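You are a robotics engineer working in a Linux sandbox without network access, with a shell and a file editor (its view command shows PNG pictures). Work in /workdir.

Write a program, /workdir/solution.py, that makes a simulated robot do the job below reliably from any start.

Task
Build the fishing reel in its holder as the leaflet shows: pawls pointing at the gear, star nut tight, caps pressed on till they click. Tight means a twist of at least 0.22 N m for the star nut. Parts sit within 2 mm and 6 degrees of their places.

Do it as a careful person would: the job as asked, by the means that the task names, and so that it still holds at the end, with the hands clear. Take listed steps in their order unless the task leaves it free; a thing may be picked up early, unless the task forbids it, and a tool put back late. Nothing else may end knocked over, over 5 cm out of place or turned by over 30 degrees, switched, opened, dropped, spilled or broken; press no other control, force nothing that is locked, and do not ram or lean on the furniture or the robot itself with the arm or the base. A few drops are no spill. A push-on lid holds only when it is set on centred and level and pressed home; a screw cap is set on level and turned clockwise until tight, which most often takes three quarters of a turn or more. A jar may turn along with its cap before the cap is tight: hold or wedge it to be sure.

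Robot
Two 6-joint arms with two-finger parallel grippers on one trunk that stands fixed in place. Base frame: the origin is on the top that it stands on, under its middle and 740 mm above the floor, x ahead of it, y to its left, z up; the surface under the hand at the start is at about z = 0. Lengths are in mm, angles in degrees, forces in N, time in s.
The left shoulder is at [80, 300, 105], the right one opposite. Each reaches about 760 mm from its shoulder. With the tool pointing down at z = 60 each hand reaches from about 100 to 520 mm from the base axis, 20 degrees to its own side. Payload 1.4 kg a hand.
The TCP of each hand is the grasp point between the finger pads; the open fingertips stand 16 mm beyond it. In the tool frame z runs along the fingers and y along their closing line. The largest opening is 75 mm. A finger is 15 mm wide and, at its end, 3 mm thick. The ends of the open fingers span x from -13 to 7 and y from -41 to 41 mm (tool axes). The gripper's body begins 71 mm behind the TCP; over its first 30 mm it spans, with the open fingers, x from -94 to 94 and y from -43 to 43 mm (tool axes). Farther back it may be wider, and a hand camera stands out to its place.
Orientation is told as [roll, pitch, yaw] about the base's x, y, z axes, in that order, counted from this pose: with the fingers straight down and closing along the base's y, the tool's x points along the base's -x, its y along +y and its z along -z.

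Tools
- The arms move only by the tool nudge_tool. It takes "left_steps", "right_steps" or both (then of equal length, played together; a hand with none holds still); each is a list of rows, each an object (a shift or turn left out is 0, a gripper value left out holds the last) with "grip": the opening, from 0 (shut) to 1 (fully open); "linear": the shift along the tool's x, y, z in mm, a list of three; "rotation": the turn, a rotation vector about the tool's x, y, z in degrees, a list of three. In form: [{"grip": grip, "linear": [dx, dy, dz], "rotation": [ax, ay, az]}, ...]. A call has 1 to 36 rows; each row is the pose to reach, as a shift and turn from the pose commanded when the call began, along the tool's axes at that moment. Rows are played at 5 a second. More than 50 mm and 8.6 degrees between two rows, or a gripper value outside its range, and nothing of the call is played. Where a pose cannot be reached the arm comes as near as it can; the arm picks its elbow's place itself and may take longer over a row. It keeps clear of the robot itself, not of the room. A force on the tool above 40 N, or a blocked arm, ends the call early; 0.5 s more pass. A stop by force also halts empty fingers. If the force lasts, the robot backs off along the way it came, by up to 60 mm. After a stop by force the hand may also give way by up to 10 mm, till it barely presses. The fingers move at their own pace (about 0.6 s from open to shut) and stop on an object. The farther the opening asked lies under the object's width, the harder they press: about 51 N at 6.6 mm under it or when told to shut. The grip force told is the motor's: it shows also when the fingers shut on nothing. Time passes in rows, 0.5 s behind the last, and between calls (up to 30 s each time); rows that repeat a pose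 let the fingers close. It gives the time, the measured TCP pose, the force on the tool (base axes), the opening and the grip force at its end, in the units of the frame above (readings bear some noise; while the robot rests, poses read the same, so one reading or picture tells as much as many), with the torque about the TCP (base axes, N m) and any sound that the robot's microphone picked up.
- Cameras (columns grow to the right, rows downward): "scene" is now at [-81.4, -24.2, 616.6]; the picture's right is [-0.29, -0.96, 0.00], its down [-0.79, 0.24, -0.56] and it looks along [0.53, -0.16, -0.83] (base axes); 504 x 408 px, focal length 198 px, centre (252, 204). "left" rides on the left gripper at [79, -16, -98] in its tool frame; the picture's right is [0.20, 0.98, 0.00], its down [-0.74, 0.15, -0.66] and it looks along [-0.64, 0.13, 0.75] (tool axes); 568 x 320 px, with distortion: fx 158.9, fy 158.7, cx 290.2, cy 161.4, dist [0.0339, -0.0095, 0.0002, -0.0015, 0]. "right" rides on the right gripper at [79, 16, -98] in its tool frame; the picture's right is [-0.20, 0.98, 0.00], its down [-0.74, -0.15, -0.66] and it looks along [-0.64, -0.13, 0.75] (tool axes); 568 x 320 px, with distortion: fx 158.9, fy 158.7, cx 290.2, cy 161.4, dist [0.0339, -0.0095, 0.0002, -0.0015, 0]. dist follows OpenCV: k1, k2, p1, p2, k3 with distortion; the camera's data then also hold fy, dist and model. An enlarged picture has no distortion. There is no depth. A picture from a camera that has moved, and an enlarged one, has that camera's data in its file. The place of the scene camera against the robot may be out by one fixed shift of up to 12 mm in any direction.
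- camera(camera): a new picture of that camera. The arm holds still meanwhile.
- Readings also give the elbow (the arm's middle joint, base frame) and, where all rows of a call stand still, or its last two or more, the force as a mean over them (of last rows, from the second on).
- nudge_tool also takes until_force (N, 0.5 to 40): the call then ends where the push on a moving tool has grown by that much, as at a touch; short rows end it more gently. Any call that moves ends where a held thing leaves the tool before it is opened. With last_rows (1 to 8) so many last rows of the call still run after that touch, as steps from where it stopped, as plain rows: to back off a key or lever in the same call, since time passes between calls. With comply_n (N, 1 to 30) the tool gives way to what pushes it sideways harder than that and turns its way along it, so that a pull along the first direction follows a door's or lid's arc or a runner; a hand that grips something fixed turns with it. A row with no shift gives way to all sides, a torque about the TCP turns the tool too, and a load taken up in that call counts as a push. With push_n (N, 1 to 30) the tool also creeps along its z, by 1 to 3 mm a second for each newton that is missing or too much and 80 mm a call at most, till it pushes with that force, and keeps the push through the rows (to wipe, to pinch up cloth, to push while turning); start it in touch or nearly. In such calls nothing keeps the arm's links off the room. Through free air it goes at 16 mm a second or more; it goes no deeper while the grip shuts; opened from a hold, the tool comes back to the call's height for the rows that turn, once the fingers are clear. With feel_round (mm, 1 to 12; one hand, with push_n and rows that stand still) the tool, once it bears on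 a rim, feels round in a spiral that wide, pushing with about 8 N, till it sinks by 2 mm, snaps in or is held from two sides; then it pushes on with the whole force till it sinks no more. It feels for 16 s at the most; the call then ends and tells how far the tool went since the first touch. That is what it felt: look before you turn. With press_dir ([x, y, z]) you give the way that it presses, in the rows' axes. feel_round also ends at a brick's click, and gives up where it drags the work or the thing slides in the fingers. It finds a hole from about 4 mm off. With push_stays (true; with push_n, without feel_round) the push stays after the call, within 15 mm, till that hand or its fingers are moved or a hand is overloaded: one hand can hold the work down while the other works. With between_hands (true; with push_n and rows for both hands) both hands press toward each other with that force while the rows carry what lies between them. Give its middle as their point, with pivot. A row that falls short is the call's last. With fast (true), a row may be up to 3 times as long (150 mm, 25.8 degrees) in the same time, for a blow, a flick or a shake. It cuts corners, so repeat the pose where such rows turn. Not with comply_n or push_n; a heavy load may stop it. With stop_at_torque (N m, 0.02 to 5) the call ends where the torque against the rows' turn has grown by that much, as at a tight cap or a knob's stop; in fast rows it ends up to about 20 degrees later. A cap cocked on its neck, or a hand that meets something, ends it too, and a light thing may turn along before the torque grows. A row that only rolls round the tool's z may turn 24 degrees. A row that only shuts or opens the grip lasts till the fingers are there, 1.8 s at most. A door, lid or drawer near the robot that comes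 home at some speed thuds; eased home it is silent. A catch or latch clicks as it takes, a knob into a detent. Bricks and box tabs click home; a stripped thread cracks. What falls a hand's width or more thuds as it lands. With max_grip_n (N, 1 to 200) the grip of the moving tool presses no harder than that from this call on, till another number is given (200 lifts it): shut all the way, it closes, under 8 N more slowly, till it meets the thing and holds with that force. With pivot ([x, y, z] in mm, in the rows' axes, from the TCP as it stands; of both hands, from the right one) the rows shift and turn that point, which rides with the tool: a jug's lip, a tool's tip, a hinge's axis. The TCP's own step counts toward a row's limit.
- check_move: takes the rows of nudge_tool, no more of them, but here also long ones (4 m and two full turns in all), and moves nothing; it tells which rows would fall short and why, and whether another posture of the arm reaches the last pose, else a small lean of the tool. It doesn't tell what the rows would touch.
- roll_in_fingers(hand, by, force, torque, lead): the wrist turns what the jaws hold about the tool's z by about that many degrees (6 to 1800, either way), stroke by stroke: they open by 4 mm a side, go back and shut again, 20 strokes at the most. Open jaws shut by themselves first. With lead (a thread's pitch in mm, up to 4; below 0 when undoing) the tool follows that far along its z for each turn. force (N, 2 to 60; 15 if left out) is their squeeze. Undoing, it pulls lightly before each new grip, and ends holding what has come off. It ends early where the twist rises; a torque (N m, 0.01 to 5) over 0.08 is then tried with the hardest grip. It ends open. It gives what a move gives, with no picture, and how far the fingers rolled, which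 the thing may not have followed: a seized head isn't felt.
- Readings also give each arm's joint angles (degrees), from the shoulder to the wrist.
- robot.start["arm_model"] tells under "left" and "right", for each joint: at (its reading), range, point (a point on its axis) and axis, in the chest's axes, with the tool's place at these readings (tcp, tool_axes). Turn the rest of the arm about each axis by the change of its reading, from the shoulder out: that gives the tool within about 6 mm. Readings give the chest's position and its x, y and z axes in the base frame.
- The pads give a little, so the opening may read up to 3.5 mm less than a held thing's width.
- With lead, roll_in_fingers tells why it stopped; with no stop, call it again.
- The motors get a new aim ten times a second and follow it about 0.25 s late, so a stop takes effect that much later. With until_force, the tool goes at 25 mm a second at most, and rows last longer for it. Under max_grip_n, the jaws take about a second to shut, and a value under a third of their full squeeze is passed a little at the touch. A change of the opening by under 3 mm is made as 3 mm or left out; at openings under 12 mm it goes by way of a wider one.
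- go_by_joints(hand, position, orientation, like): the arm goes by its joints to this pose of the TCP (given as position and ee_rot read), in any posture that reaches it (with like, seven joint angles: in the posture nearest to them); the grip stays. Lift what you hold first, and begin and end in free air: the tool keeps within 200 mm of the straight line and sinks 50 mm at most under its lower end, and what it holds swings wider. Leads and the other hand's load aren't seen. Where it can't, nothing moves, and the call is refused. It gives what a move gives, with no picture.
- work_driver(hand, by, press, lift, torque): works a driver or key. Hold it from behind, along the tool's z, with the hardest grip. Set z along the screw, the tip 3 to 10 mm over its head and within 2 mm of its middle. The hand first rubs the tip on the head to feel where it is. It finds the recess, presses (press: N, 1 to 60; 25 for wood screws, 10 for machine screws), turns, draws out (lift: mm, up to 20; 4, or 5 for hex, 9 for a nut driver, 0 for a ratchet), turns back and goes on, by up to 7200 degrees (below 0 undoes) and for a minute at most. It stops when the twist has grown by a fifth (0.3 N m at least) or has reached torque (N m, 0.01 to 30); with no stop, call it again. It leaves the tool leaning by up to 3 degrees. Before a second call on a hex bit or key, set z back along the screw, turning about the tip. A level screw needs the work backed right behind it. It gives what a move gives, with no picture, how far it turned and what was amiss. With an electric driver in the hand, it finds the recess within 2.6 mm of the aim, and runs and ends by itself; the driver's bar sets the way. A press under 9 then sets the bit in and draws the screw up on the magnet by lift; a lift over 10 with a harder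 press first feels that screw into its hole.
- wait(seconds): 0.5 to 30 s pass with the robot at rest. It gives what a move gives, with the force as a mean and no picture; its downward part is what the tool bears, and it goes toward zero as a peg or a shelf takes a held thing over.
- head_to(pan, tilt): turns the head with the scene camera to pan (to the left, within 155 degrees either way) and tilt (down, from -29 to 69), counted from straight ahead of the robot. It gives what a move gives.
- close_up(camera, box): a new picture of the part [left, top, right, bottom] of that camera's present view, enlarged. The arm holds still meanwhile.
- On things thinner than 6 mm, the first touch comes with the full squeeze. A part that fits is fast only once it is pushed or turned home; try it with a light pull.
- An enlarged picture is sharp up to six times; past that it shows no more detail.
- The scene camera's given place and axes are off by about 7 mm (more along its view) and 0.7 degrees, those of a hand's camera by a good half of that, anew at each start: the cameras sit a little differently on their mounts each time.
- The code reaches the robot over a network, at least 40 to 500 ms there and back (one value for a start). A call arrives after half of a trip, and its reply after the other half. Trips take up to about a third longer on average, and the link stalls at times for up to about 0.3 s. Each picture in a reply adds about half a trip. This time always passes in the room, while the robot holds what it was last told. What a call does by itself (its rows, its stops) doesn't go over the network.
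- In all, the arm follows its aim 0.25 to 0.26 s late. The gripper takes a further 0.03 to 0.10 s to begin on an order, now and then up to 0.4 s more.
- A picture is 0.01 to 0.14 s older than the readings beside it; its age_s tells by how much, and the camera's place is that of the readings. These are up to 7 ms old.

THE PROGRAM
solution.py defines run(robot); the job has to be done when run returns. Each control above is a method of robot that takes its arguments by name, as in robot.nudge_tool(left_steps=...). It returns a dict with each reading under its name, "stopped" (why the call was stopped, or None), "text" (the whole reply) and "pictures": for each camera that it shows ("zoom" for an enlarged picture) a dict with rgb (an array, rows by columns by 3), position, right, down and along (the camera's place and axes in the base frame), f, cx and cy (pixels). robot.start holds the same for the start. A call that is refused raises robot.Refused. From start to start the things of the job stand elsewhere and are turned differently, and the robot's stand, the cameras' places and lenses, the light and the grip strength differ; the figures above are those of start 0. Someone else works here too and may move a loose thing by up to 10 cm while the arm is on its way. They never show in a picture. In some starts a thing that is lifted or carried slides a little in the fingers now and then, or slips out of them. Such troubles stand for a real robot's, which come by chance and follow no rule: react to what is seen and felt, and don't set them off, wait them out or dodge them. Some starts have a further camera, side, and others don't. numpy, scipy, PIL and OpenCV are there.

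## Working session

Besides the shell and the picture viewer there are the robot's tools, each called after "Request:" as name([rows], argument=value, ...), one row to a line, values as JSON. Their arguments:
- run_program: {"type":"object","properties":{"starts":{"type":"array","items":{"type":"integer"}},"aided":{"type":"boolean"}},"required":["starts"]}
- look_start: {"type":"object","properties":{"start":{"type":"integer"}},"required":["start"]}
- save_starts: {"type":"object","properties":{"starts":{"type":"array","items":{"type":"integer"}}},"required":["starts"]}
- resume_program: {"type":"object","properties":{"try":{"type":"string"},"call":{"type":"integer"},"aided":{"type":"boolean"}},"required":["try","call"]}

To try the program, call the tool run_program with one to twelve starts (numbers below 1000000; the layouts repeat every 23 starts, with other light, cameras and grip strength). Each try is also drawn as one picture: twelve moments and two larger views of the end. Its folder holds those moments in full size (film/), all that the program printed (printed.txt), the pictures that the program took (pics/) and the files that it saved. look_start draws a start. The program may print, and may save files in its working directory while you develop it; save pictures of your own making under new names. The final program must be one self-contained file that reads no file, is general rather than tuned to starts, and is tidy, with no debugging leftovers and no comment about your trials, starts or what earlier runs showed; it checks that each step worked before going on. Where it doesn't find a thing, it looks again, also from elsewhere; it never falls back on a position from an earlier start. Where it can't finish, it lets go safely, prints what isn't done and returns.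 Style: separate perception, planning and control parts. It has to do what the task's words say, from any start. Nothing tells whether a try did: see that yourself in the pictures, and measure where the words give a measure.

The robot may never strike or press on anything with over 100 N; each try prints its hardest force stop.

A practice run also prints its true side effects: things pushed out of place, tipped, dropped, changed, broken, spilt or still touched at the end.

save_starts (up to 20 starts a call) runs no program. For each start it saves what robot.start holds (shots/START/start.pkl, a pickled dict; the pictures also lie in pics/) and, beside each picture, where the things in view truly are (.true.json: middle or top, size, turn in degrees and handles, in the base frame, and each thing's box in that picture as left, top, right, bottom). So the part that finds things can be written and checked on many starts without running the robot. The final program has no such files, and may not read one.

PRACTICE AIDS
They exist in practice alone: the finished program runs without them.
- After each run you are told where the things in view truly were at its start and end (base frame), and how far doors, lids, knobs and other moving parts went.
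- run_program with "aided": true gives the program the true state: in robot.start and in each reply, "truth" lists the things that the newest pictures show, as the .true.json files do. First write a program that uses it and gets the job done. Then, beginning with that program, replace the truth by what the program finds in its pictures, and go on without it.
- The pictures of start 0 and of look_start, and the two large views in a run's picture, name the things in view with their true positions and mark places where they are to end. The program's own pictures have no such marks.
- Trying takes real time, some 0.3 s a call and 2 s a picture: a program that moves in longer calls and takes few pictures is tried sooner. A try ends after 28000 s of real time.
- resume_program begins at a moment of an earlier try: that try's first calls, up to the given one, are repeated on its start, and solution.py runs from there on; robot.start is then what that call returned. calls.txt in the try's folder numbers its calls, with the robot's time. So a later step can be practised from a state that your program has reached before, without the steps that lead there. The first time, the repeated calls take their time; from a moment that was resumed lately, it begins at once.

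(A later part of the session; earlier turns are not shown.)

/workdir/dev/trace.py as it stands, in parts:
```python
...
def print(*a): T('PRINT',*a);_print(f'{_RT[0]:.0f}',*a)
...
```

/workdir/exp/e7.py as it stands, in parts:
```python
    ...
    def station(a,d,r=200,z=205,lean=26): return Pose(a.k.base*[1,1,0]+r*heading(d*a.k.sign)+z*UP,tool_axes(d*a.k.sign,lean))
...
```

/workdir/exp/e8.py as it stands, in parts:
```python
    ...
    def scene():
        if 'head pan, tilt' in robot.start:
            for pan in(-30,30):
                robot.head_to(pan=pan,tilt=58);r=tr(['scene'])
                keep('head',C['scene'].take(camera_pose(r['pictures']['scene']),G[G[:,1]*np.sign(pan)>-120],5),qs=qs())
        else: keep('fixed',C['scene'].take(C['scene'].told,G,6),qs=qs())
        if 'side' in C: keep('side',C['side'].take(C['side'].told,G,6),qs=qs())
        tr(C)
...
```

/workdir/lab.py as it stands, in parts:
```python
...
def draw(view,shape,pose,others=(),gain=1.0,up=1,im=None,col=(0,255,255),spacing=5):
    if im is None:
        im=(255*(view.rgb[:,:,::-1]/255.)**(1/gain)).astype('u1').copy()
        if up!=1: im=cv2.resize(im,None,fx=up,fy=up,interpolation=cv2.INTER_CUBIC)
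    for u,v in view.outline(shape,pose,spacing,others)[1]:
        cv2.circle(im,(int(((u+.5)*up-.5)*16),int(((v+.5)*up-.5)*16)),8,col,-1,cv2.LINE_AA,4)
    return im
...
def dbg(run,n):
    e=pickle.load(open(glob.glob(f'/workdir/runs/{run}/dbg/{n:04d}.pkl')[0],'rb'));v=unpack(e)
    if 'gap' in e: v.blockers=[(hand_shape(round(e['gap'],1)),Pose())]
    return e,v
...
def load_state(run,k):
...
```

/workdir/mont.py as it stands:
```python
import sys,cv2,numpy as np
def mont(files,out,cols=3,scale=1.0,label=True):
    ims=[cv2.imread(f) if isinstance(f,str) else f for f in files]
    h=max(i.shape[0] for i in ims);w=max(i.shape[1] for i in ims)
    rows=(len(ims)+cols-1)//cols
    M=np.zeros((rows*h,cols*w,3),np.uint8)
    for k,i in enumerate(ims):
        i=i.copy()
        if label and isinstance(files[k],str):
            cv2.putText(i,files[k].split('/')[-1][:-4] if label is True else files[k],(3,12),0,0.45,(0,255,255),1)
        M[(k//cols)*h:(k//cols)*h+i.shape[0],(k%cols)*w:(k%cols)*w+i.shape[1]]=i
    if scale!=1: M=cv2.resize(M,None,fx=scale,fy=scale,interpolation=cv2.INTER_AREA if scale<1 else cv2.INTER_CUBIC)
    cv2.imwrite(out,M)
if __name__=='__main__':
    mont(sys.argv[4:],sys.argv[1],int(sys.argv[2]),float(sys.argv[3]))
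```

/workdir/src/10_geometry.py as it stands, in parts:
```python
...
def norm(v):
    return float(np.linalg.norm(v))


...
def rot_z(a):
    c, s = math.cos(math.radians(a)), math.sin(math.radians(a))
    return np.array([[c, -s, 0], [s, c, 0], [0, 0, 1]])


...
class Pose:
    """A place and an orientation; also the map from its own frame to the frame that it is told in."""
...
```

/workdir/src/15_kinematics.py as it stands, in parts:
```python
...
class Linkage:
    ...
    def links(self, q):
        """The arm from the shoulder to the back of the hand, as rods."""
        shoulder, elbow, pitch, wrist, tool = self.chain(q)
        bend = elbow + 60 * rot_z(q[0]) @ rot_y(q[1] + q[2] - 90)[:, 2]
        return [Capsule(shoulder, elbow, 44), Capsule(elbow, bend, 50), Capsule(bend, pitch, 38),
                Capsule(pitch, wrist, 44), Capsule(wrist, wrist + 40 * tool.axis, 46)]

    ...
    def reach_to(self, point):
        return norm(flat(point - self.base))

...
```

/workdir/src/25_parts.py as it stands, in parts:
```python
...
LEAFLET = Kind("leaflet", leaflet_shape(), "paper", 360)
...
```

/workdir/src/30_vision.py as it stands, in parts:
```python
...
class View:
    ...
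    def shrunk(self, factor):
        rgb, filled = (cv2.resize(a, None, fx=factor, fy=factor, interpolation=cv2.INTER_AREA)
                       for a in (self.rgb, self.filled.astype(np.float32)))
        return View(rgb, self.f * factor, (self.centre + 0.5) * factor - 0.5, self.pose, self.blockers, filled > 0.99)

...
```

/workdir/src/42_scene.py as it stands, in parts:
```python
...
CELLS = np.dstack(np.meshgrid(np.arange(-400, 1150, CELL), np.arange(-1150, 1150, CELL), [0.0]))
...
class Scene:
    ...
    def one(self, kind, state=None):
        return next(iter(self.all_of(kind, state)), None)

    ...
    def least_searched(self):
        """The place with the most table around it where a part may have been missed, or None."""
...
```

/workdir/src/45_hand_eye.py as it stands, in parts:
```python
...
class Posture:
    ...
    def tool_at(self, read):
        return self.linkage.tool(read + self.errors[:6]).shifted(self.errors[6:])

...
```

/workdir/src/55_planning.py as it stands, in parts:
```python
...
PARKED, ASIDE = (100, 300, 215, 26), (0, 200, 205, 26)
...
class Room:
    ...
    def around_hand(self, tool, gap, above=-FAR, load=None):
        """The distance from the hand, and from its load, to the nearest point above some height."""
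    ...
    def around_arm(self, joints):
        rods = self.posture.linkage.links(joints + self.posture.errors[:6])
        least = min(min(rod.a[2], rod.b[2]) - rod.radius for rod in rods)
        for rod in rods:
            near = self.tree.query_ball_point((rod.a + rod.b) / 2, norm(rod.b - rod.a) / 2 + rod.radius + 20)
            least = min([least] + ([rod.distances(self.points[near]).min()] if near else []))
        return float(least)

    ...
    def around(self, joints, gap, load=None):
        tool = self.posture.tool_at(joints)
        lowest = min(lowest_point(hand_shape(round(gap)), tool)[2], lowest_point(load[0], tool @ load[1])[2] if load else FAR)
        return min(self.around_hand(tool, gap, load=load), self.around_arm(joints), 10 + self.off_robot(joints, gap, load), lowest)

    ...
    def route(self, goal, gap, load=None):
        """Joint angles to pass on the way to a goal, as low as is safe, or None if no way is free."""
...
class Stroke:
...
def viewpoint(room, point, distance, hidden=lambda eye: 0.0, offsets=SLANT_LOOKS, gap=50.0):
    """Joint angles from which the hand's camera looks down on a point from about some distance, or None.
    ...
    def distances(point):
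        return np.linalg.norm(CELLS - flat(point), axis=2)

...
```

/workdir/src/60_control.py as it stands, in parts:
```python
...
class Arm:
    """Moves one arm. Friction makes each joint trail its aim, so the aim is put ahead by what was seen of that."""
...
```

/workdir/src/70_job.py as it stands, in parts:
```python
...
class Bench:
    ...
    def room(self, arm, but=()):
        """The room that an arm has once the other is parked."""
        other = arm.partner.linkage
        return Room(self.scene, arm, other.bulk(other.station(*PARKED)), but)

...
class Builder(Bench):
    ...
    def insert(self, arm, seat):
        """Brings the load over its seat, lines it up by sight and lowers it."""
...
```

```bash
cd /workdir && cat lab.py && sed -n 1,400p src/25_parts.py | grep -n -i -B1 -A6 "leaflet" | head -60
```

```text
import glob,pickle,sys,time,json,os
for _f in sorted(glob.glob('/workdir/src/*.py')):
    if _f.split('/')[-1][:2]<os.environ.get('UPTO','99'): exec(compile(open(_f).read(),_f,'exec'))
from mont import mont
np.set_printoptions(precision=2,suppress=True,linewidth=160)
def draw(view,shape,pose,others=(),gain=1.0,up=1,im=None,col=(0,255,255),spacing=5):
    if im is None:
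        im=(255*(view.rgb[:,:,::-1]/255.)**(1/gain)).astype('u1').copy()
        if up!=1: im=cv2.resize(im,None,fx=up,fy=up,interpolation=cv2.INTER_CUBIC)
    for u,v in view.outline(shape,pose,spacing,others)[1]:
        cv2.circle(im,(int(((u+.5)*up-.5)*16),int(((v+.5)*up-.5)*16)),8,col,-1,cv2.LINE_AA,4)
    return im
def tagged(run):
    L=pickle.load(open(run+'/log.pkl','rb'));out=[]
    for e in L:
        if e[0]=='go': rd=e[-1];side=e[1]
        if e[0]=='tag': out.append(dict(name=e[1],P=e[2],rd=rd,side=side,pics=[],run=run))
        if e[0]=='pic' and e[2] is not None and out: out[-1]['pics'].append(e[-1]['pictures']['zoom'])
    return out
def toolpose(r,s):
    e=r[s+'_ee_rot'];return Pose(r[s+'_position'],rot_z(e[2])@rot_y(e[1])@rot_x(e[0])@TOOL_DOWN)
def undist(p,z=2):
    K=np.array([[p['f'],0,p['cx']-.5],[0,p['fy'],p['cy']-.5],[0,0,1]]);K2=np.array([[p['f']*z,0,283.5],[0,p['f']*z,119.5],[0,0,1]])
    m=cv2.initUndistortRectifyMap(K,np.array(p['dist'],float),None,K2,(568,320),cv2.CV_32FC1)
    return dict(p,rgb=cv2.remap(p['rgb'],*m,cv2.INTER_CUBIC),f=p['f']*z,cx=284,cy=120)
NAMES={'reel back plate':'plate','check pawl':'pawl','ratchet gear':'gear','ball bearing':'bearing','line spool':'spool','cork washer':'washer','pressure plate':'pplate','spacer sleeve':'sleeve','reel handle':'handle','line guard':'guard','star nut':'star','spindle cap':'scap','handle cap':'hcap'}
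def truth(s):
    th={}
    for f in glob.glob(f'/workdir/shots/{s}/pics/*.true.json'):
        for t in json.load(open(f))['things']: th[(t['name'],tuple(t['centre']))]=t
    return list(th.values())
def unpack(e):
    rgb=cv2.imdecode(e['png'],1)[:,:,::-1].copy()
    return View(rgb,e['f'],e['centre'],Pose(*e['pose']),(),cv2.imdecode(e['filled'],0)>0)
def loadlog(run): return pickle.load(open(run+'/log.pkl','rb'))
try: KINDS={'reel back plate':PLATE,'check pawl':PAWL,'ratchet gear':GEAR,'ball bearing':BEARING,'line spool':SPOOL,'cork washer':WASHER,'pressure plate':PRESSURE_PLATE,'spacer sleeve':SLEEVE,'reel handle':HANDLE,'line guard':GUARD,'star nut':NUT,'spindle cap':SPINDLE_CAP,'handle cap':HANDLE_CAP,'washer rest':REST}
except NameError: pass
def detect_all(v):
    F=Finder(v);res=[]
    for k,r in((HOLDER,85),(PLATE,60),(SPOOL,54)):
        g=F.large(k,(300,0),700,r)
        if g and g.merit>0.25: F.explain(k.shape,g.pose,4);res.append(g)
    return res+F.small()
def true_view(v,T,res=None,tol=60):
    from scipy.optimize import least_squares
    res=res or detect_all(v);A=[];B=[]
    for g in res:
        if g.merit<.45 or g.kind in(HOLDER,PLATE,PAWL): continue
        kk=REST if g.kind is REST_WITH_WASHER else g.kind
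        c=[np.array(t['centre']) for t in T if KINDS.get(t['name']) is kk]
        if not c: continue
        c=min(c,key=lambda c:norm(flat(c-g.pose.p)));z=kk.shape.height*.75
        if norm(flat(c-g.pose.p))<tol: A.append(v.project(g.pose.p+z*UP));B.append(flat(c)+z*UP)
    A=np.array(A);B=np.array(B)
    def mv(x):
        w=copy.copy(v);w.pose=v.pose.turned(rotation(x[3:])).shifted(x[:3]);return w
    r=least_squares(lambda x:np.r_[(mv(x).project(B)-A).ravel()/.7,x/[10,10,10,2,2,2]],np.zeros(6),loss='soft_l1')
    return mv(r.x),r.x,np.abs(r.fun[:-6]).mean()*.7,len(A)
def topview(v,x0,x1,y0,y1,z=0,k=2,grid=20):
    G=np.dstack(np.meshgrid(np.arange(x0,x1,1/k),np.arange(y1,y0,-1/k),[z]));im=cv2.remap(v.rgb[:,:,::-1],v.project(G).astype('f4'),None,cv2.INTER_CUBIC)
    im=(255*(im/255)**.6).astype('u1')
    for x in range(math.ceil(x0/grid)*grid,x1,grid):
        cv2.putText(im,str(x),(int((x-x0)*k)-8,10),0,.33,(0,255,255))
        for y in range(math.ceil(y0/grid)*grid,y1,grid): cv2.circle(im,(int((x-x0)*k),int((y1-y)*k)),1,(0,255,255),-1);cv2.putText(im,str(y),(0,int((y1-y)*k)+3),0,.33,(0,255,255))
    return im
def tv(s,tag,i):
    e=[e for e in loadlog(f'runs/013_start{s}') if e['tag']==tag][i];v=unpack(e);v.pose=Pose(*pickle.load(open('v/trueposes.pkl','rb'))[s,tag,i]);v.e=e;return v
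def sideview(v,o,u0,u1,z0,z1,k=2,grid=20,e=None):
    o=np.array(o,float)
    if e is None: e=unit(np.cross(flat(o-v.pose.p),UP))
    G=np.dstack(np.meshgrid(np.arange(u0,u1,1/k),np.arange(z1,z0,-1/k)));G=o+G[...,:1]*e+G[...,1:]*UP
    im=cv2.remap(v.rgb[:,:,::-1],v.project(G).astype('f4'),None,cv2.INTER_CUBIC);im=(255*(im/255)**.5).astype('u1')
    for x in range(math.ceil(u0/grid)*grid,u1,grid):
        cv2.putText(im,str(x),(int((x-u0)*k)-8,10),0,.33,(0,255,255))
        for y in range(math.ceil(z0/grid)*grid,z1,grid): cv2.circle(im,(int((x-u0)*k),int((z1-y)*k)),1,(0,255,255),-1);cv2.putText(im,str(y),(0,int((z1-y)*k)+3),0,.33,(0,255,255))
    print('across',e,'elev',math.degrees(math.atan2(v.pose.p[2]-o[2],norm(flat(v.pose.p-o)))))
    return im
for _k in FALLEN_KINDS[1:]: _k.name+=f' {_k.angle}'+'b'*(_k.turn<0)
def allkinds(): return {k.name:k for k in [*globals().values(),*FALLEN_KINDS] if isinstance(k,Kind)}
def dbg(run,n):
    e=pickle.load(open(glob.glob(f'/workdir/runs/{run}/dbg/{n:04d}.pkl')[0],'rb'));v=unpack(e)
    if 'gap' in e: v.blockers=[(hand_shape(round(e['gap'],1)),Pose())]
    return e,v
def show(run,ns,cols=3,out='/workdir/v/a.png',w=568,gain=1.3):
    ims=[];K=allkinds()
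    for n in ns:
        e,v=dbg(run,n);k=min(w/v.size[0],w*.8/v.size[1])
        if k<1: v=v.shrunk(k)
        up=k if k>1 else 1
        im=draw(v,FEET,Pose((0,0,-1e5)),gain=gain,up=up)
        for nm,p,R in e['items']: draw(v,K[nm].shape,Pose(p,R),im=im,up=up,spacing=7/up)
        cv2.putText(im,f"{n} {e['tag']} "+','.join(i[0][:8] for i in e['items']),(3,12),0,.45,(0,255,255));ims.append(im)
    mont(ims,out,cols)
class FakeRobot:
    class Refused(Exception): pass
    def __init__(s,n=1): s.start=pickle.load(open(f'/workdir/shots/{n}/start.pkl','rb'))
def load_state(run,k):
    st=pickle.load(open(glob.glob(f'/workdir/runs/{run}/state{k}.pkl')[0],'rb'));b=Builder(FakeRobot());K=allkinds()
    for nm,p,R,state,m,u in st['things']:
        t=Thing(K[nm],Pose(p,R),{K[a]:v for a,v in m.items()},u);t.state=state;b.scene.things.append(t)
    b.scene.bare,b.scene.foreign,b.scene.searched=st['maps'];b.scene.map_clutter()
    for a,x in zip(b.arms,st['arms']):
        a.aim,a.trail,a.posture.errors,a.posture.covariance=x[:4];a.posture.read=a.aim.copy();a.eye.mount=Pose(*x[4:6])
    return b
12-FINGERTIP = 16.0
13:LEAFLET_TOP = 57.0
14-
15-
16-def pin(radius, chamfer, z0, z1, at):
17-    return Lathe([(radius, z0), (radius, z1 - chamfer), (radius - chamfer, z1)],
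18-                 rings=[(radius - chamfer, z1, 1.5), (radius, z1 - chamfer, 0.4)], at=at, weight=1.8)
19-
--
151-
152:def leaflet_shape():
153:    board = [[(-210, y - 2, z), (210, y - 2, z), (210, y, z), (-210, y, z)] for y, z in ((-94.5, 0), (LEAFLET_TOP, 265))]
154-    stand = [[(-210, y0, z), (210, y0, z), (210, y1, z), (-210, y1, z)] for y0, y1, z in ((-94, 96, 0), (2, 4, 170))]
155-    rim = [board[0][0], board[0][1], board[1][1], board[1][0]]
156-    return Shape([Block(*board, weight=0), Block(*stand, weight=0), Lines(np.array(rim) - [0, 0.2, 0], True)])
157-
158-
159-FEET = feet_shape()
--
194-
195:LEAFLET = Kind("leaflet", leaflet_shape(), "paper", 360)
196-HOLDER = Kind("holder", holder_shape(), "wood", 360)
197-PLATE = Kind("back plate", plate_shape(), "black", 360, weight=3.0)
198-PAWL = Kind("pawl", pawl_shape(), "steel", 360, 2)
199-GEAR = Kind("gear", gear_shape(), "brass", 22.5)
200-BEARING = Kind("bearing", bush(12, 8, 0.6, 6.5, 7.5, 0.4, (8.1, 10.33)), "sealed", count=2)
201-SPOOL = Kind("spool", spool_shape(), "red", 180, weight=1.5)
```

```bash
cd /workdir && cat src/45_hand_eye.py
```

```text
# ======================================================================================================
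# Perception: where a hand truly is, and what its camera sees
# ======================================================================================================

JOINT_ERRORS = np.array([0.35, 0.35, 0.4, 2.8, 1.8, 1.6])
ERROR_DRIFT = np.array([0.04, 0.06, 0.06, 0.3, 0.2, 0.2, 0.8, 0.8, 1.0])
STRAY = np.array([0.4, 0.4, 0.4, 0.7, 0.5, 0.5, 5.0, 5.0, 5.0])
GOOD_FIT = 0.4


class Posture:
    """An arm's joint readings, and a running estimate of how far the true joints and the true tool are off them.

    The tool's position is read rightly where the arm starts; its orientation isn't.
    """

    def __init__(self, side, start):
        self.linkage = Linkage(side)
        self.read = self.gap = None
        self.shunned = []
        self.note(start)
        effect = np.vstack([np.eye(6), -self.linkage.twist(self.read, self.linkage.tool(self.read).p)[:3]]) * JOINT_ERRORS
        self.errors, self.covariance = np.zeros(9), effect @ effect.T + np.diag((1.5 * ERROR_DRIFT) ** 2)

    def note(self, reply):
        side = self.linkage.side
        roll, pitch, yaw = reply[side + "_ee_rot"]
        read = self.linkage.solve(Pose(reply[side + "_position"], rot_z(yaw) @ rot_y(pitch) @ rot_x(roll) @ TOOL_DOWN))[0]
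        if self.read is not None:
            change = np.abs(read - self.read).max()
            self.covariance = self.covariance + np.diag(ERROR_DRIFT ** 2) * min(change / 60 + 0.02 * (change > 0.1), 1.0)
        self.read, self.gap = read, float(reply[side + "_finger_gap"])

    @property
    def tool(self):
        return self.tool_at(self.read)

    def tool_at(self, read):
        return self.linkage.tool(read + self.errors[:6]).shifted(self.errors[6:])

    def nearest_joints(self, tool):
        """The readings that bring the tool nearest to a pose, and how much room they have to the arm's limits."""
        joints, short = self.linkage.solve(tool.shifted(-self.errors[6:]))
        joints = joints - self.errors[:6]
        room = min((joints - LOWEST_JOINTS).min(), (HIGHEST_JOINTS - joints).min(), joints[2] - FOREARM_BEND, min(-2 * short, 1.5 - short))
        return np.clip(joints, LOWEST_JOINTS + 1, HIGHEST_JOINTS - 1), room

    def shun(self, *readings):
        """Notes joint readings that the arm didn't get to or past."""
        self.shunned += [self.linkage.tool(read) for read in readings]

    def effect_at(self, point):
        return np.hstack([self.linkage.twist(self.read + self.errors[:6], point), np.eye(6)[:, :3]])

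    def unsure_at(self, point):
        effect = self.effect_at(point)[:2]
        return math.sqrt(np.linalg.eigvalsh(effect @ self.covariance @ effect.T)[-1])

    def felt(self, point, height):
        """Takes in that a point of the hand touches something at a known height."""
        effect = self.effect_at(point)[2]
        gain = self.covariance @ effect / (effect @ self.covariance @ effect + 0.3 ** 2)
        self.errors = self.errors + gain * (height - point[2])
        self.covariance = self.covariance - np.outer(gain, effect @ self.covariance)

    def blockers(self):
        """The arm, for views of other cameras."""
        return [(Shape(self.linkage.links(self.read + self.errors[:6])), Pose()), (hand_shape(round(self.gap)), self.tool),
                (camera_shape(self.linkage.sign), self.tool)]


class HandEye:
    """A hand's camera. Its views are told in the tool's frame."""

    def __init__(self, robot, posture):
        self.posture = posture
        self.camera = Camera(robot, posture.linkage.side)
        self.mount = posture.tool.inverse() @ self.camera.told

    def view(self, points, zoom):
        """A view of some points of the base frame, or None if they are out of sight."""
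        pictures = self.camera.take(self.posture.tool @ self.mount, points, zoom)
        if not pictures:
            return None
        return View.stitched(pictures, self.mount, [(hand_shape(round(self.posture.gap, 1)), Pose())])

    def calibrate(self):
        """Finds the camera's true place on the hand from the fingertips in its picture; tells if it could."""
        hand = hand_shape(round(self.posture.gap, 1))
        view = self.view(self.posture.tool([(x, y, z) for x, z in ((0, 25), (0, -25)) for y in (-55, 55)]), 3.0)
        view.blockers = []
        doubt = Doubt(spread(8, 0.4), about=self.mount.p)
        poses = [Pose(depth * self.mount.axis) for depth in range(-20, 21, 4)]
        coarse = view.shrunk(0.5)
        fits = [refine([coarse], hand, pose, Pose(), doubt)
                for pose in slide_search(coarse, hand, poses, 15, keep=5, in_plane=False)]
        if not fits:
            return False
        fit = refine([view], hand, max(fits, key=lambda fit: fit.score).pose, Pose(), doubt, widths=(2, 1.2, 1), spacing=3)
        if fit.score > 0.4:
            self.mount = fit.pose.inverse() @ self.mount
        return fit.score > 0.4

    def follow(self, view, thing, others=(), least=0.3, play=None, yaw_play=3.0, finest=8.0, astray=False, shape=None):
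        """Finds a known thing in a view, by its own shape or another, and returns its pose in the tool's frame or None.

        This corrects both the thing's place and the idea of where the hand is, which may have gone astray.
        """
        shape, posture = shape or thing.kind.shape, self.posture
        covariance = posture.covariance + astray * np.diag(STRAY ** 2)
        world = view.moved(posture.tool)
        middle, general, in_depth = sight_errors(world, shape, thing.pose, others)
        about, effect = thing.pose.inverse()(middle), posture.effect_at(middle)
        play = max(thing.unsure, 1.0) if play is None else play
        own = spread((play, play, 0.01), (0.01, 0.01, 40.0 if shape.marks and thing.turned else yaw_play))
        total = effect @ covariance @ effect.T + own + general
        reach = np.clip(2 + 3 * math.sqrt(np.linalg.eigvalsh(total[:3, :3])[-1]), 4, 30 if astray else 45)
        total += in_depth
        turns = np.arange(-2 * yaw_play, 2 * yaw_play + 1, 6.0) if thing.kind.period and yaw_play > 5 else [0.0]
        ray, depths = unit(middle - world.pose.p), np.arange(-15, 16, 5.0) if astray else [0.0]
        poses = [thing.pose.turned(rot_z(turn)).shifted(depth * ray) for turn in turns for depth in depths]
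        fit = locate(world, shape, poses, reach, Doubt(total, about), others, thing.pose, finest, thing.turned, not astray)
        off = np.concatenate([fit.pose(about) - middle, rotation_vector(fit.pose.R @ thing.pose.R.T)])
        pull = np.linalg.solve(total, off)
        if fit.score < least or fit.count < 15 or off @ pull > 80 * fit.score ** 2:
            return None
        if reach > 10 and thing.kind not in LARGE_KINDS and painted_share(world, thing.kind, fit.pose) < 0.5:
            return None
        seen_at = posture.tool.inverse() @ fit.pose
        gain = covariance @ effect.T @ np.linalg.inv(total)
        posture.errors = posture.errors - gain @ off
        posture.covariance = covariance - gain @ (total - np.linalg.inv(fit.information)) @ gain.T
        moved = own @ pull
        thing.pose = thing.pose.turned(rot_z(moved[5]), middle).shifted(flat(moved))
        thing.unsure = min(thing.unsure, max(2.0, posture.unsure_at(thing.middle)))
        thing.turned &= shape is not thing.kind.shape
        return seen_at

    def insist(self, view, thing, others, least=0.3, **options):
        """Follows a thing; before a poor fit is taken, a good one is looked for farther off."""
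        for bar, astray in ((GOOD_FIT, False), (GOOD_FIT, True), (least, False)):
            if seen_at := self.follow(view, thing, others, bar, astray=astray, **options):
                return seen_at
        return None

    def look_round(self, scene, point, reach):
        """Brings the scene up to date around a point: finds the known things again, and notes new ones."""
        zoom = float(np.clip(norm(self.posture.tool(self.mount.p) - point) / reach, 2.5, 4.5))
        view = self.view([point + share * reach * way for way in round_directions(12) for share in (0.1, 0.6, 1)], zoom)
        if view is None:
            return []
        self.clear_cells(scene, view, point, reach)
        world = view.moved(self.posture.tool)
        seen = [thing for thing in scene.near(point, reach) if thing.kind is not LEAFLET and thing.state != FITTED
                and len(world.outline(*thing.placed)[0]) > 6]
        poses = {}
        for thing in sorted(seen, key=lambda thing: (thing.kind not in LARGE_KINDS, -thing.merit)):
            others = [other.placed for other in scene.near(thing.pose.p, 120, [thing]) if other.unsure < 3]
            if thing.kind in (HOLDER, PLATE) and norm(flat(thing.pose.p - point)) < 40 and not scene.one(PLATE, FITTED):
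                thing.pose = right_way_round(world, thing.kind, thing.pose, others)
            if thing.kind in LARGE_KINDS or thing.merit >= SURE:
                poses[thing] = self.follow(view, thing, others, 0.35 if thing.kind in LARGE_KINDS else 0.5, finest=4.0)
        confirmed = [thing for thing in poses if poses[thing]]
        finder = Finder(view.moved(self.posture.tool))
        finder.explain(FEET, Pose(), 8)
        for thing in scene.near(point, reach + 200):
            if thing.kind is REST and any(washer not in confirmed for washer in scene.resting_washers):
                continue
            if thing in confirmed:
                finder.explain(thing.kind.shape, self.posture.tool @ poses[thing], 2)
            elif thing.state != LOOSE or thing.kind in LARGE_KINDS and thing not in seen:
                finder.explain(*thing.placed, 8)
        scene.drop_absent(finder, confirmed)
        for kind in LARGE_KINDS:
            if scene.one(kind) in [None] + [thing for thing in seen if thing not in confirmed and thing.state == LOOSE]:
                sighting = finder.large(kind, point, reach)
                if sighting and sighting.merit > 0.3:
                    confirmed.append(self.take_in(scene, sighting))
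                    finder.explain(kind.shape, sighting.pose)
        for sighting in finder.small(scene.small_kinds, lambda place: norm(flat(place - point)) < reach + 20):
            confirmed.append(self.take_in(scene, sighting))
        scene.map_clutter()
        return confirmed

    def look_on_top(self, scene, base, kind):
        """Notes a part of a kind that lies on a large thing, or on what is built on that."""
        view = self.view(base.middle + 95 * round_directions(12), 3.0)
        pile = [base] + [thing for thing in scene.near(base.pose.p, 90) if thing.state == FITTED]
        if view and self.insist(view, base, [thing.placed for thing in pile[1:]], 0.25, play=base.unsure):
            world, others = view.moved(self.posture.tool), [thing.placed for thing in pile]
            found = [find_on_top(world, kind, thing, others) for thing in pile if thing.kind in SHELVES]
            best = max(filter(None, found), key=lambda sighting: sighting.merit, default=None)
            if best and best.merit >= SURE:
                self.take_in(scene, best)

    def take_in(self, scene, sighting):
        return scene.take_in(sighting, math.hypot(2.0, self.posture.unsure_at(sighting.pose.p)), True)

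    def clear_cells(self, scene, view, point, reach):
        colours = Finder(view.moved(self.posture.tool)).from_above(CELLS)
        near = np.hypot(*(CELLS - point)[..., :2].transpose(2, 0, 1)) < reach + 50
        scene.bare |= ndimage.binary_erosion(colours == TABLE, iterations=2) & near

    def seated(self, kind, place, rise, others):
        """Fits a thing that sits on a pin, at its place or somewhere above it."""
        shape, heights = kind.shape, np.arange(-2, rise + 1, 2.0)
        view = self.view([place.p + z * UP for z in (0, shape.height + rise)], 4.5 if shape.radius < 30 else 2.0)
        if view is None:
            return Fit(place, 0.0, 0.0)
        view = view.moved(self.posture.tool).around(np.concatenate([place.raised(z)(shape.corners) for z in (-2, rise)]), 5, 5.0)
        doubt = Doubt(spread((0.6, 0.6, 2), (1, 1, 8)))
        turns = {NUT: (0, -15, 15, 30), PAWL: (0, -20, 20)}.get(kind, (0,))
        poses = [place.raised(z).turned(rot_z(turn)) for z in heights for turn in turns]
        fits = [refine([view], shape, pose, pose, doubt, others, (4.0, 2.0, 1.2), 4.0) for pose in poses]
        best = max(fits, key=lambda fit: fit.score * math.sqrt(fit.count))
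        if best.score < 0.5:
            best.score *= painted_share(view, kind, best.pose)
        return best

    def held(self, view, kind, expected, shift, turn, others):
        """Fits a thing between the fingers. Its doubt is told along the hand's way, the closing line and its own axis."""
        way = unit(np.cross([0, 1, 0], expected.axis))
        axes = np.array([way, np.cross(expected.axis, way), expected.axis]).T
        about, own = expected.inverse()([0, 0, 10]), spread(shift, turn, axes)
        total = own + sight_errors(view, kind.shape, expected, others)[2]
        fit = locate(view, kind.shape, [expected], 2 + 2 * max(shift), Doubt(total, about), others, expected, 8.0)
        off = np.concatenate([fit.pose(about) - expected(about), rotation_vector(fit.pose.R @ expected.R.T)])
        moved = own @ np.linalg.solve(total, off)
        return Fit(expected.turned(rotation(moved[3:]), expected(about)).shifted(moved[:3]), fit.score, fit.count)
```

```bash
cd /workdir && cat > m1.py <<'E'
from lab import *
def mapim(b,extra=()):
    sc=b.scene;im=np.zeros(sc.bare.shape+(3,),'u1');im[sc.foreign]=(60,60,60);im[sc.on_table]=(90,60,0);im[sc.bare]=(0,120,0);im[sc.searched]=(0,190,0);im[sc.unknown]=(0,0,200)
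    im=cv2.resize(im,None,fx=3,fy=3,interpolation=cv2.INTER_NEAREST)
    P=lambda p:(int((p[0]+405)*.3),int((p[1]+1155)*.3))
    for t in sc.things:
        pts=t.pose(t.kind.shape.corners);cv2.polylines(im,[cv2.convexHull(np.array([P(p) for p in pts]))],True,(255,255,255))
    for y in(-300,0,300):cv2.circle(im,P((60 if y else 0,y)),5,(255,0,255),-1)
    for e in extra: cv2.polylines(im,[np.array([P(p) for p in e])],True,(0,255,255))
    return np.ascontiguousarray(im.transpose(1,0,2)[::-1,::-1])
def box(c,s,yaw): return [Pose(c,rot_z(yaw))((a*s[0]/2,b*s[1]/2,0)) for a,b in((1,1),(1,-1),(-1,-1),(-1,1))]
if __name__=='__main__':
    ims=[mapim(load_state('041_start94',2),[box((-241,-833,0),(420,193),-135),box((255,-396,0),(140,70),-137)]),mapim(load_state('041_start101',2),[box((-171,-833,0),(420,193),-135),box((325,-396,0),(140,70),-137)])]
    for r,n in(('041_start94',12),('041_start94',13)):
        e,v=dbg(r,n);ims.append(cv2.resize(v.rgb[:,:,::-1],None,fx=690/v.size[0],fy=690/v.size[0],interpolation=cv2.INTER_AREA))
    mont(ims,'v/a.png',2)
E
python3 m1.py
```

```text
(no output)
```

View /workdir/v/a.png

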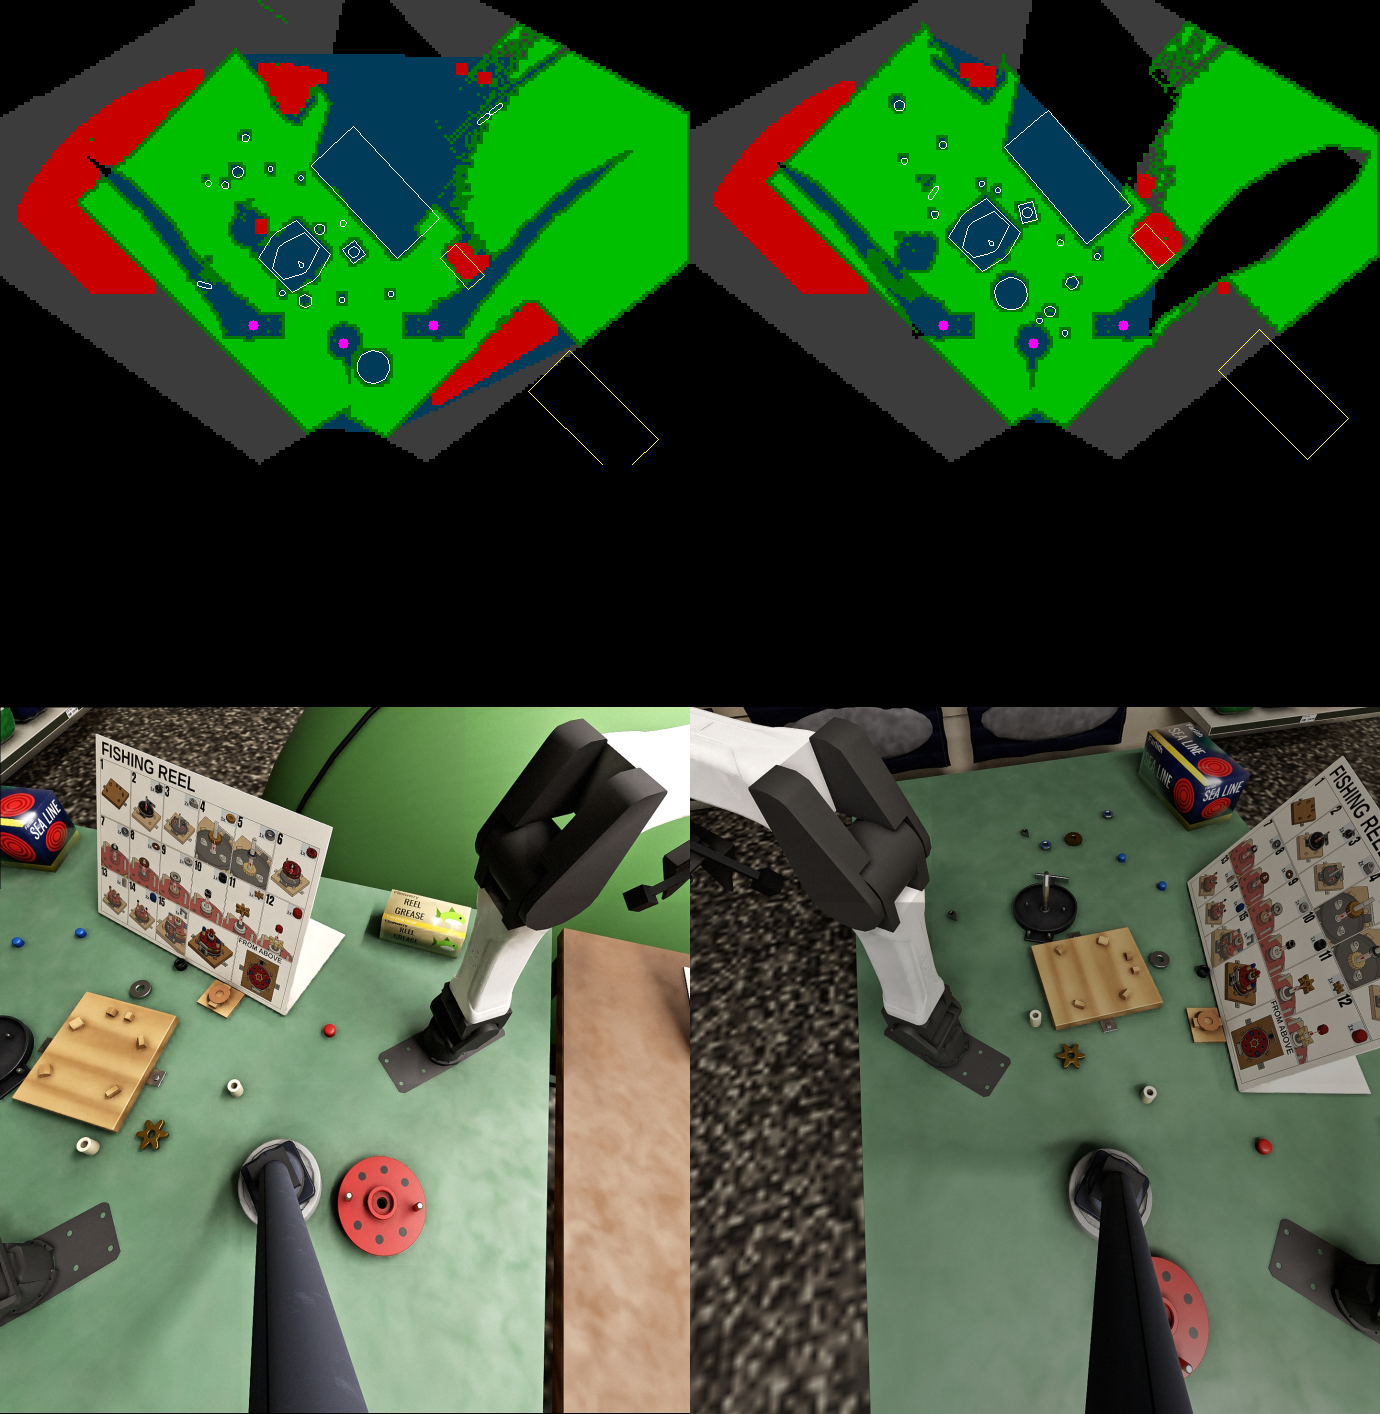

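```bash
cd /workdir && cat src/15_kinematics.py && cat mk_all.sh && cat mock.py | head -70
```

```text
# ======================================================================================================
# Geometry: the arm's kinematics
# ======================================================================================================

SIDES = ("left", "right")
SHOULDER_OUT, UPPER_ARM, FOREARM, FOREARM_BEND, WRIST_LINK = 20.0, 264.0, 252.24, 13.76, 74.0
WRIST_TO_TCP = np.array([44.0, 0.0, 166.4])
LOWEST_JOINTS = np.array([-148.0, -88.0, 2.0, -88.0, -88.0, -118.0])
HIGHEST_JOINTS = np.array([148.0, 118.0, 175.0, 88.0, 88.0, 118.0])


def tool_axes(direction, lean=0.0, roll=0.0):
    """Fingers down with the camera looking along a compass direction, then leant that way, then rolled."""
    return rot_z(direction) @ rot_y(-lean) @ rot_z(roll) @ TOOL_DOWN


class Linkage:
    """One arm. Its joints: turn, shoulder, elbow, wrist pitch, wrist swing, wrist roll."""

    def __init__(self, side):
        self.side = side
        self.sign = 1 if side == "left" else -1
        self.base = np.array([60.0, 300.0 * self.sign, 105.0])

    def chain(self, q):
        """The shoulder, elbow, pitch and wrist points, and the tool's pose."""
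        turn = rot_z(q[0])
        shoulder = self.base + SHOULDER_OUT * turn[:, 0]
        elbow = shoulder + UPPER_ARM * turn @ rot_y(q[1])[:, 2]
        pitch = elbow + FOREARM * turn @ rot_y(q[1] + q[2] - FOREARM_BEND)[:, 2]
        link = turn @ rot_y(q[1] + q[2] + q[3])
        wrist = pitch + WRIST_LINK * link[:, 2]
        axes = link @ rot_x(-q[4]) @ rot_z(q[5])
        return shoulder, elbow, pitch, wrist, Pose(wrist + axes @ WRIST_TO_TCP, axes)

    def links(self, q):
        """The arm from the shoulder to the back of the hand, as rods."""
        shoulder, elbow, pitch, wrist, tool = self.chain(q)
        bend = elbow + 60 * rot_z(q[0]) @ rot_y(q[1] + q[2] - 90)[:, 2]
        return [Capsule(shoulder, elbow, 44), Capsule(elbow, bend, 50), Capsule(bend, pitch, 38),
                Capsule(pitch, wrist, 44), Capsule(wrist, wrist + 40 * tool.axis, 46)]

    def bulk(self, q):
        """The whole arm, from its foot to its fingertips, as rods."""
        tool = self.tool(q)
        hand = [Capsule(tool((-50, 0, -85)), tool((70, 0, -100)), 52), Capsule(tool((0, 0, -50)), tool.p, 42)]
        return [Capsule(flat(self.base), self.base, 42)] + self.links(q) + hand

    def station(self, direction, reach, height, lean):
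        """Joint angles for a pose that is told from the arm's foot, and mirrored for the right arm."""
        direction *= self.sign
        return self.solve(Pose(flat(self.base) + reach * heading(direction) + height * UP, tool_axes(direction, lean)))[0]

    def tool(self, q):
        return self.chain(q)[4]

    def solve(self, pose):
        """Joint angles for a pose, and by how much the arm is too short for it."""
        wrist = pose.p - pose.R @ WRIST_TO_TCP - self.base
        turn = bearing_of(wrist)
        axes = rot_z(-turn) @ pose.R
        swing = math.degrees(math.asin(np.clip(axes[1, 2], -1, 1)))
        slope = math.degrees(math.atan2(axes[0, 2], axes[2, 2])) % 360
        link = rot_y(slope)
        roll = bearing_of(rot_x(swing) @ link.T @ axes[:, 0])
        out = math.hypot(wrist[0], wrist[1]) - SHOULDER_OUT - WRIST_LINK * link[0, 2]
        up = wrist[2] - WRIST_LINK * link[2, 2]
        span = math.hypot(out, up)
        bend = math.acos(np.clip((span ** 2 - UPPER_ARM ** 2 - FOREARM ** 2) / (2 * UPPER_ARM * FOREARM), -1, 1))
        shoulder = math.degrees(math.atan2(out, up)
                                - math.atan2(FOREARM * math.sin(bend), UPPER_ARM + FOREARM * math.cos(bend)))
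        elbow = math.degrees(bend) + FOREARM_BEND
        return np.array([turn, shoulder, elbow, slope - shoulder - elbow, swing, roll]), span - UPPER_ARM - FOREARM

    def twist(self, q, point):
        """The shift (mm) of a point on the tool, and the tool's turn, for a degree of each joint."""
        shoulder, elbow, pitch, wrist, tool = self.chain(q)
        across = heading(q[0] + 90)
        swing = -rot_z(q[0]) @ rot_y(q[1] + q[2] + q[3])[:, 0]
        axes = np.array([UP, across, across, across, swing, tool.axis])
        points = np.array([self.base, shoulder, elbow, pitch, wrist, wrist])
        return np.vstack([np.radians(np.cross(axes, point - points).T), axes.T])

    def reach_to(self, point):
        return norm(flat(point - self.base))

    def direction_to(self, point):
        return bearing_of(point - self.base)
#!/bin/bash
export OMP_NUM_THREADS=1 OPENBLAS_NUM_THREADS=1
echo "$@" | tr ' ' '\n' | xargs -P2 -n1 python3 mock.py > v/mock_all.txt 2>&1
"""planning-only mock: python3 mock.py LAYOUT[:seed] ...  (seed>0: shove parts about)"""
import lab
from lab import *
import re,ast,traceback
G=lab.__dict__;LOG=[];ST={}
def log(*a): LOG.append(' '.join(str(x) for x in a))
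def world(s,seed):
    runs=[r for r in sorted(glob.glob('runs/0[2-9][0-9]_start*/state0.pkl')) if int(r.split('start')[1].split('/')[0])%23==s]
    run=runs[-1].split('/')[1];b=load_state(run,0);T={}
    for t in truth(s): T[t['name'],tuple(t['centre'])]=t['yaw']
    ST['boxes']=[c for n,c in T if 'box' in n];sc=b.scene;keep=[t for t in sc.things if t.state==STANDING];rng=np.random.default_rng(seed*100+s)
    for kind in {x.kind:0 for x in SEATS}:
        have=[t for t in sc.all_of(kind) if t.merit>.42];tc=[c for (n,c) in T if KINDS.get(n) is kind]
        if len(tc)>=kind.count: have=[t for t in have if any(norm(flat(t.pose.p-c))<25 for c in tc)]
        have=have[:kind.count]
        for (n,c),y in T.items():
            if KINDS.get(n) is kind and len(have)<kind.count and all(norm(flat(t.pose.p-c))>40 for t in have): have.append(Thing(kind,Pose(flat(c)+(15*UP if kind is WASHER else 0),rot_z(y))))
        while len(have)<kind.count:
            p=np.array([rng.uniform(150,600),rng.uniform(-600,600),0])
            if all(norm(flat(t.pose.p-p))>t.kind.shape.radius+45 for t in sc.things+have) and sc.bare[cell_of(p)]: have.append(Thing(kind,Pose(p,rot_z(rng.uniform(0,360)))))
        keep+=have
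    for t in keep: t.merits={t.kind:1.}
    sc.things=keep
    for t in keep:
        if seed and t.state==LOOSE and t.kind is not WASHER and rng.random()<.4:
            for _ in range(20):
                p=t.pose.p+rng.uniform(30,100)*heading(rng.uniform(0,360));pose=Pose(p,rot_z(rng.uniform(0,360)));pts=pose(t.kind.shape.corners)
                if all(o.kind.shape.distances(o.pose.inverse()(pts)).min()>15 and norm(flat(o.pose.p-p))>40 for o in keep if o is not t) and sc.bare[cell_of(pts)].mean()>.8 and norm(p)>90+t.kind.shape.radius and min(a.linkage.reach_to(p) for a in b.arms)>110+t.kind.shape.radius and min(a.linkage.reach_to(p) for a in b.arms)<700: t.pose=pose;break
    sc.map_clutter()
    for a in b.arms:
        a.posture.errors=np.zeros(9);a.posture.read=a.linkage.station(*PARKED);a.aim=a.posture.read.copy()
    return b
def follow(s,path,opening=None,free=False,push=0.,**k):
    b=ST['b'];ST['t']+=.2*len(path)+.8
    if opening is not None: s.posture.gap=opening
    o=s.partner;room=Room(b.scene,s,o.linkage.bulk(o.posture.read)) if len(path)>6 else None
    if room:
        sh,s.posture.shunned=s.posture.shunned,[];d=min(room.off_robot(q) for q in path);s.posture.shunned=sh
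        if d<-4: log('  NEAR-ROBOT',round(d),s.tool.p.round())
    q=np.array(path[-1]);s.posture.read=s.aim=q
    if s.load: s.load.pose=s.tool@s.grasp.part
    return True
Arm.follow=follow
osl=Arm.slide
def slide(s,tool,*a,**k):
    r=osl(s,tool,*a,**k)
    if norm(s.tool.p-tool.p)>1.5: log('  SHORT',round(norm(s.tool.p-tool.p)),tool.p.round(),traceback.extract_stack()[-2].name)
    return r
Arm.slide=slide
Arm.relax=lambda s:None
def _gap(s,q):
    L=s.linkage;p=L.tool(q)(hand_points(L.sign,30))*[1,L.sign,1]
    return min(c.distances(p).min() for y in(300,-300) for c in (OVER_FEET,Capsule((60,y,0),(60,y,105),62)))
def _mr(s,q): ST['ask']=ST.get('ask',0)+1;return _gap(s,q)>0
Arm.may_reach=_mr;Arm.may_pass=lambda s,st:True
def _open(s,g): s.posture.gap=g
Arm.open=_open
def _close(s,f): s.posture.gap=ST['w']
Arm.close=_close
Arm.touch_down=lambda s,tool,beyond=8.:(s.slide(tool.raised(-3) if s.load else tool),True)[1]
def _press(s,tool,f,beyond=3.):
    if s.load and s.load.kind is NUT: ST['turn']=0;return
    s.slide(tool);s.clicks+=1
Arm.press=_press
osw=Arm.swing
def swing(s,tool,about,angle,push=0.,**k):
    r=osw(s,tool,about,angle,push,**k)
    if s.load: ST['turn']-=angle;ST['sw']+=1
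    return r
Arm.swing=swing
```

```bash
cd /workdir && cat > m2.py <<'E'
from lab import *
b=load_state('041_start94',2);sc=b.scene
Arm.may_reach=lambda s,q:True;Arm.may_pass=lambda s,q:True
for a in b.arms: a.posture.read=a.linkage.station(*PARKED)
L=sc.one(LEAFLET);print(L.pose.p,L.pose.yaw,len(LEAFLET.shape.cloud))
for i in range(14):
    p=sc.least_searched();sc.searched|=np.linalg.norm(CELLS-p,axis=2)<130
    for arm in sorted(b.arms,key=lambda arm: abs(arm.linkage.reach_to(p)-350)):
        r=b.room(arm);q=viewpoint(r,p,170)
        if q is None: continue
        pts=L.pose(LEAFLET.shape.cloud)
        path=r.route(q,50)
        if path is None: print(' no route');continue
        qs=np.concatenate([np.linspace(a,c,40) for a,c in zip([arm.posture.read]+path,path)])
        print(p[:2],arm.side,arm.posture.tool_at(q).p.round(),q.round(),'hand',round(r.around_hand(arm.posture.tool_at(q),50)),'arm',round(r.around_arm(q)),'leaf',[round(x.distances(pts).min()) for x in arm.linkage.links(q)],'path',round(min(r.around(x,50) for x in qs)))
        arm.posture.read=q;break
E
python3 m2.py; python3 - <<'E'
import sys;sys.path.insert(0,'/workdir')
from lab import *
ims=[]
for n in(1,12,67,69,281,283):
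    e,v=dbg('041_start94',n);k=480/v.size[0];v=v.shrunk(k);b=load_state('041_start94',2);L=b.scene.one(LEAFLET)
    im=draw(v,LEAFLET.shape,L.pose,spacing=8)[:300];cv2.putText(im,f"{n} t={e['t']:.0f}",(3,290),0,.5,(0,255,255));ims.append(im)
mont(ims,'/workdir/v/a.png',3)
E
```

```text
[ 503.74 -106.58    0.  ] -136.7928419767344 4520
[ 760. -270.] right [ 675. -274.  145.] [ 3. 43. 53. 32. -2.  3.] hand 126 arm 41 leaf [88, 82, 42, 57, 68] path 41
[820. -50.] right [ 630. -228.  200.] [  1.  47.  30.  59.  30. -27.] hand 47 arm 61 leaf [72, 66, 67, 94, 80] path 41
[ 560. -340.] right [ 480. -370.  145.] [-11.  25.  69.  66.   9. -26.] hand 51 arm 61 leaf [173, 167, 106, 76, 70] path 47
[ 850. -440.] right [ 663. -407.  170.] [-10.  43.  46.  38.  -1.   3.] hand 151 arm 61 leaf [97, 91, 76, 123, 146] path 51
[ 200. -460.] right [ 115. -462.  145.] [-65. -21. 116.  80.   3. -63.] hand 41 arm 61 leaf [225, 319, 290, 266, 258] path 32
[340. 560.] left [278. 502. 145.] [43. 12. 87. 77. -2.  0.] hand 194 arm 61 leaf [475, 567, 593, 552, 530] path 37
[390. 330.] left [305. 322. 145.] [ 6.  1. 99. 76. -2.  1.] hand 35 arm 61 leaf [463, 558, 447, 401, 377] path 30
[ 380. -630.] right [ 321. -569.  145.] [-47.  27.  65.  80.  -1.   2.] hand 67 arm 61 leaf [219, 218, 241, 265, 262] path 28
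[510. 710.] left [447. 653. 145.] [42. 38. 55. 54. -2.  1.] hand 161 arm 61 leaf [474, 541, 581, 577, 567] path 21
[160. 400.] left [192. 355. 110.] [ 35. -29. 129.  81.   3. -90.] hand 81 arm 61 leaf [472, 568, 555, 513, 495] path 43
[ 530. -800.] right [ 472. -738.  145.] [-48.  39.  60.  29.  -1.   3.] hand 126 arm 61 leaf [210, 205, 231, 296, 329] path 61
[ 910. -230.] right [ 651. -251.  200.] [ 5. 39. 46. 42. -2.  3.] hand 38 arm 61 leaf [104, 98, 79, 70, 68] path 38
[ 370. -400.] right [ 275. -312.  150.] [  0. -21. 115.  68. -15.  45.] hand 22 arm 61 leaf [207, 358, 164, 101, 77] path 12
[-260.    0.] left [-198.   58.  145.] [-136.    8.   92.   61.   -2.    1.] hand 189 arm 61 leaf [475, 569, 598, 570, 555] path 16
```

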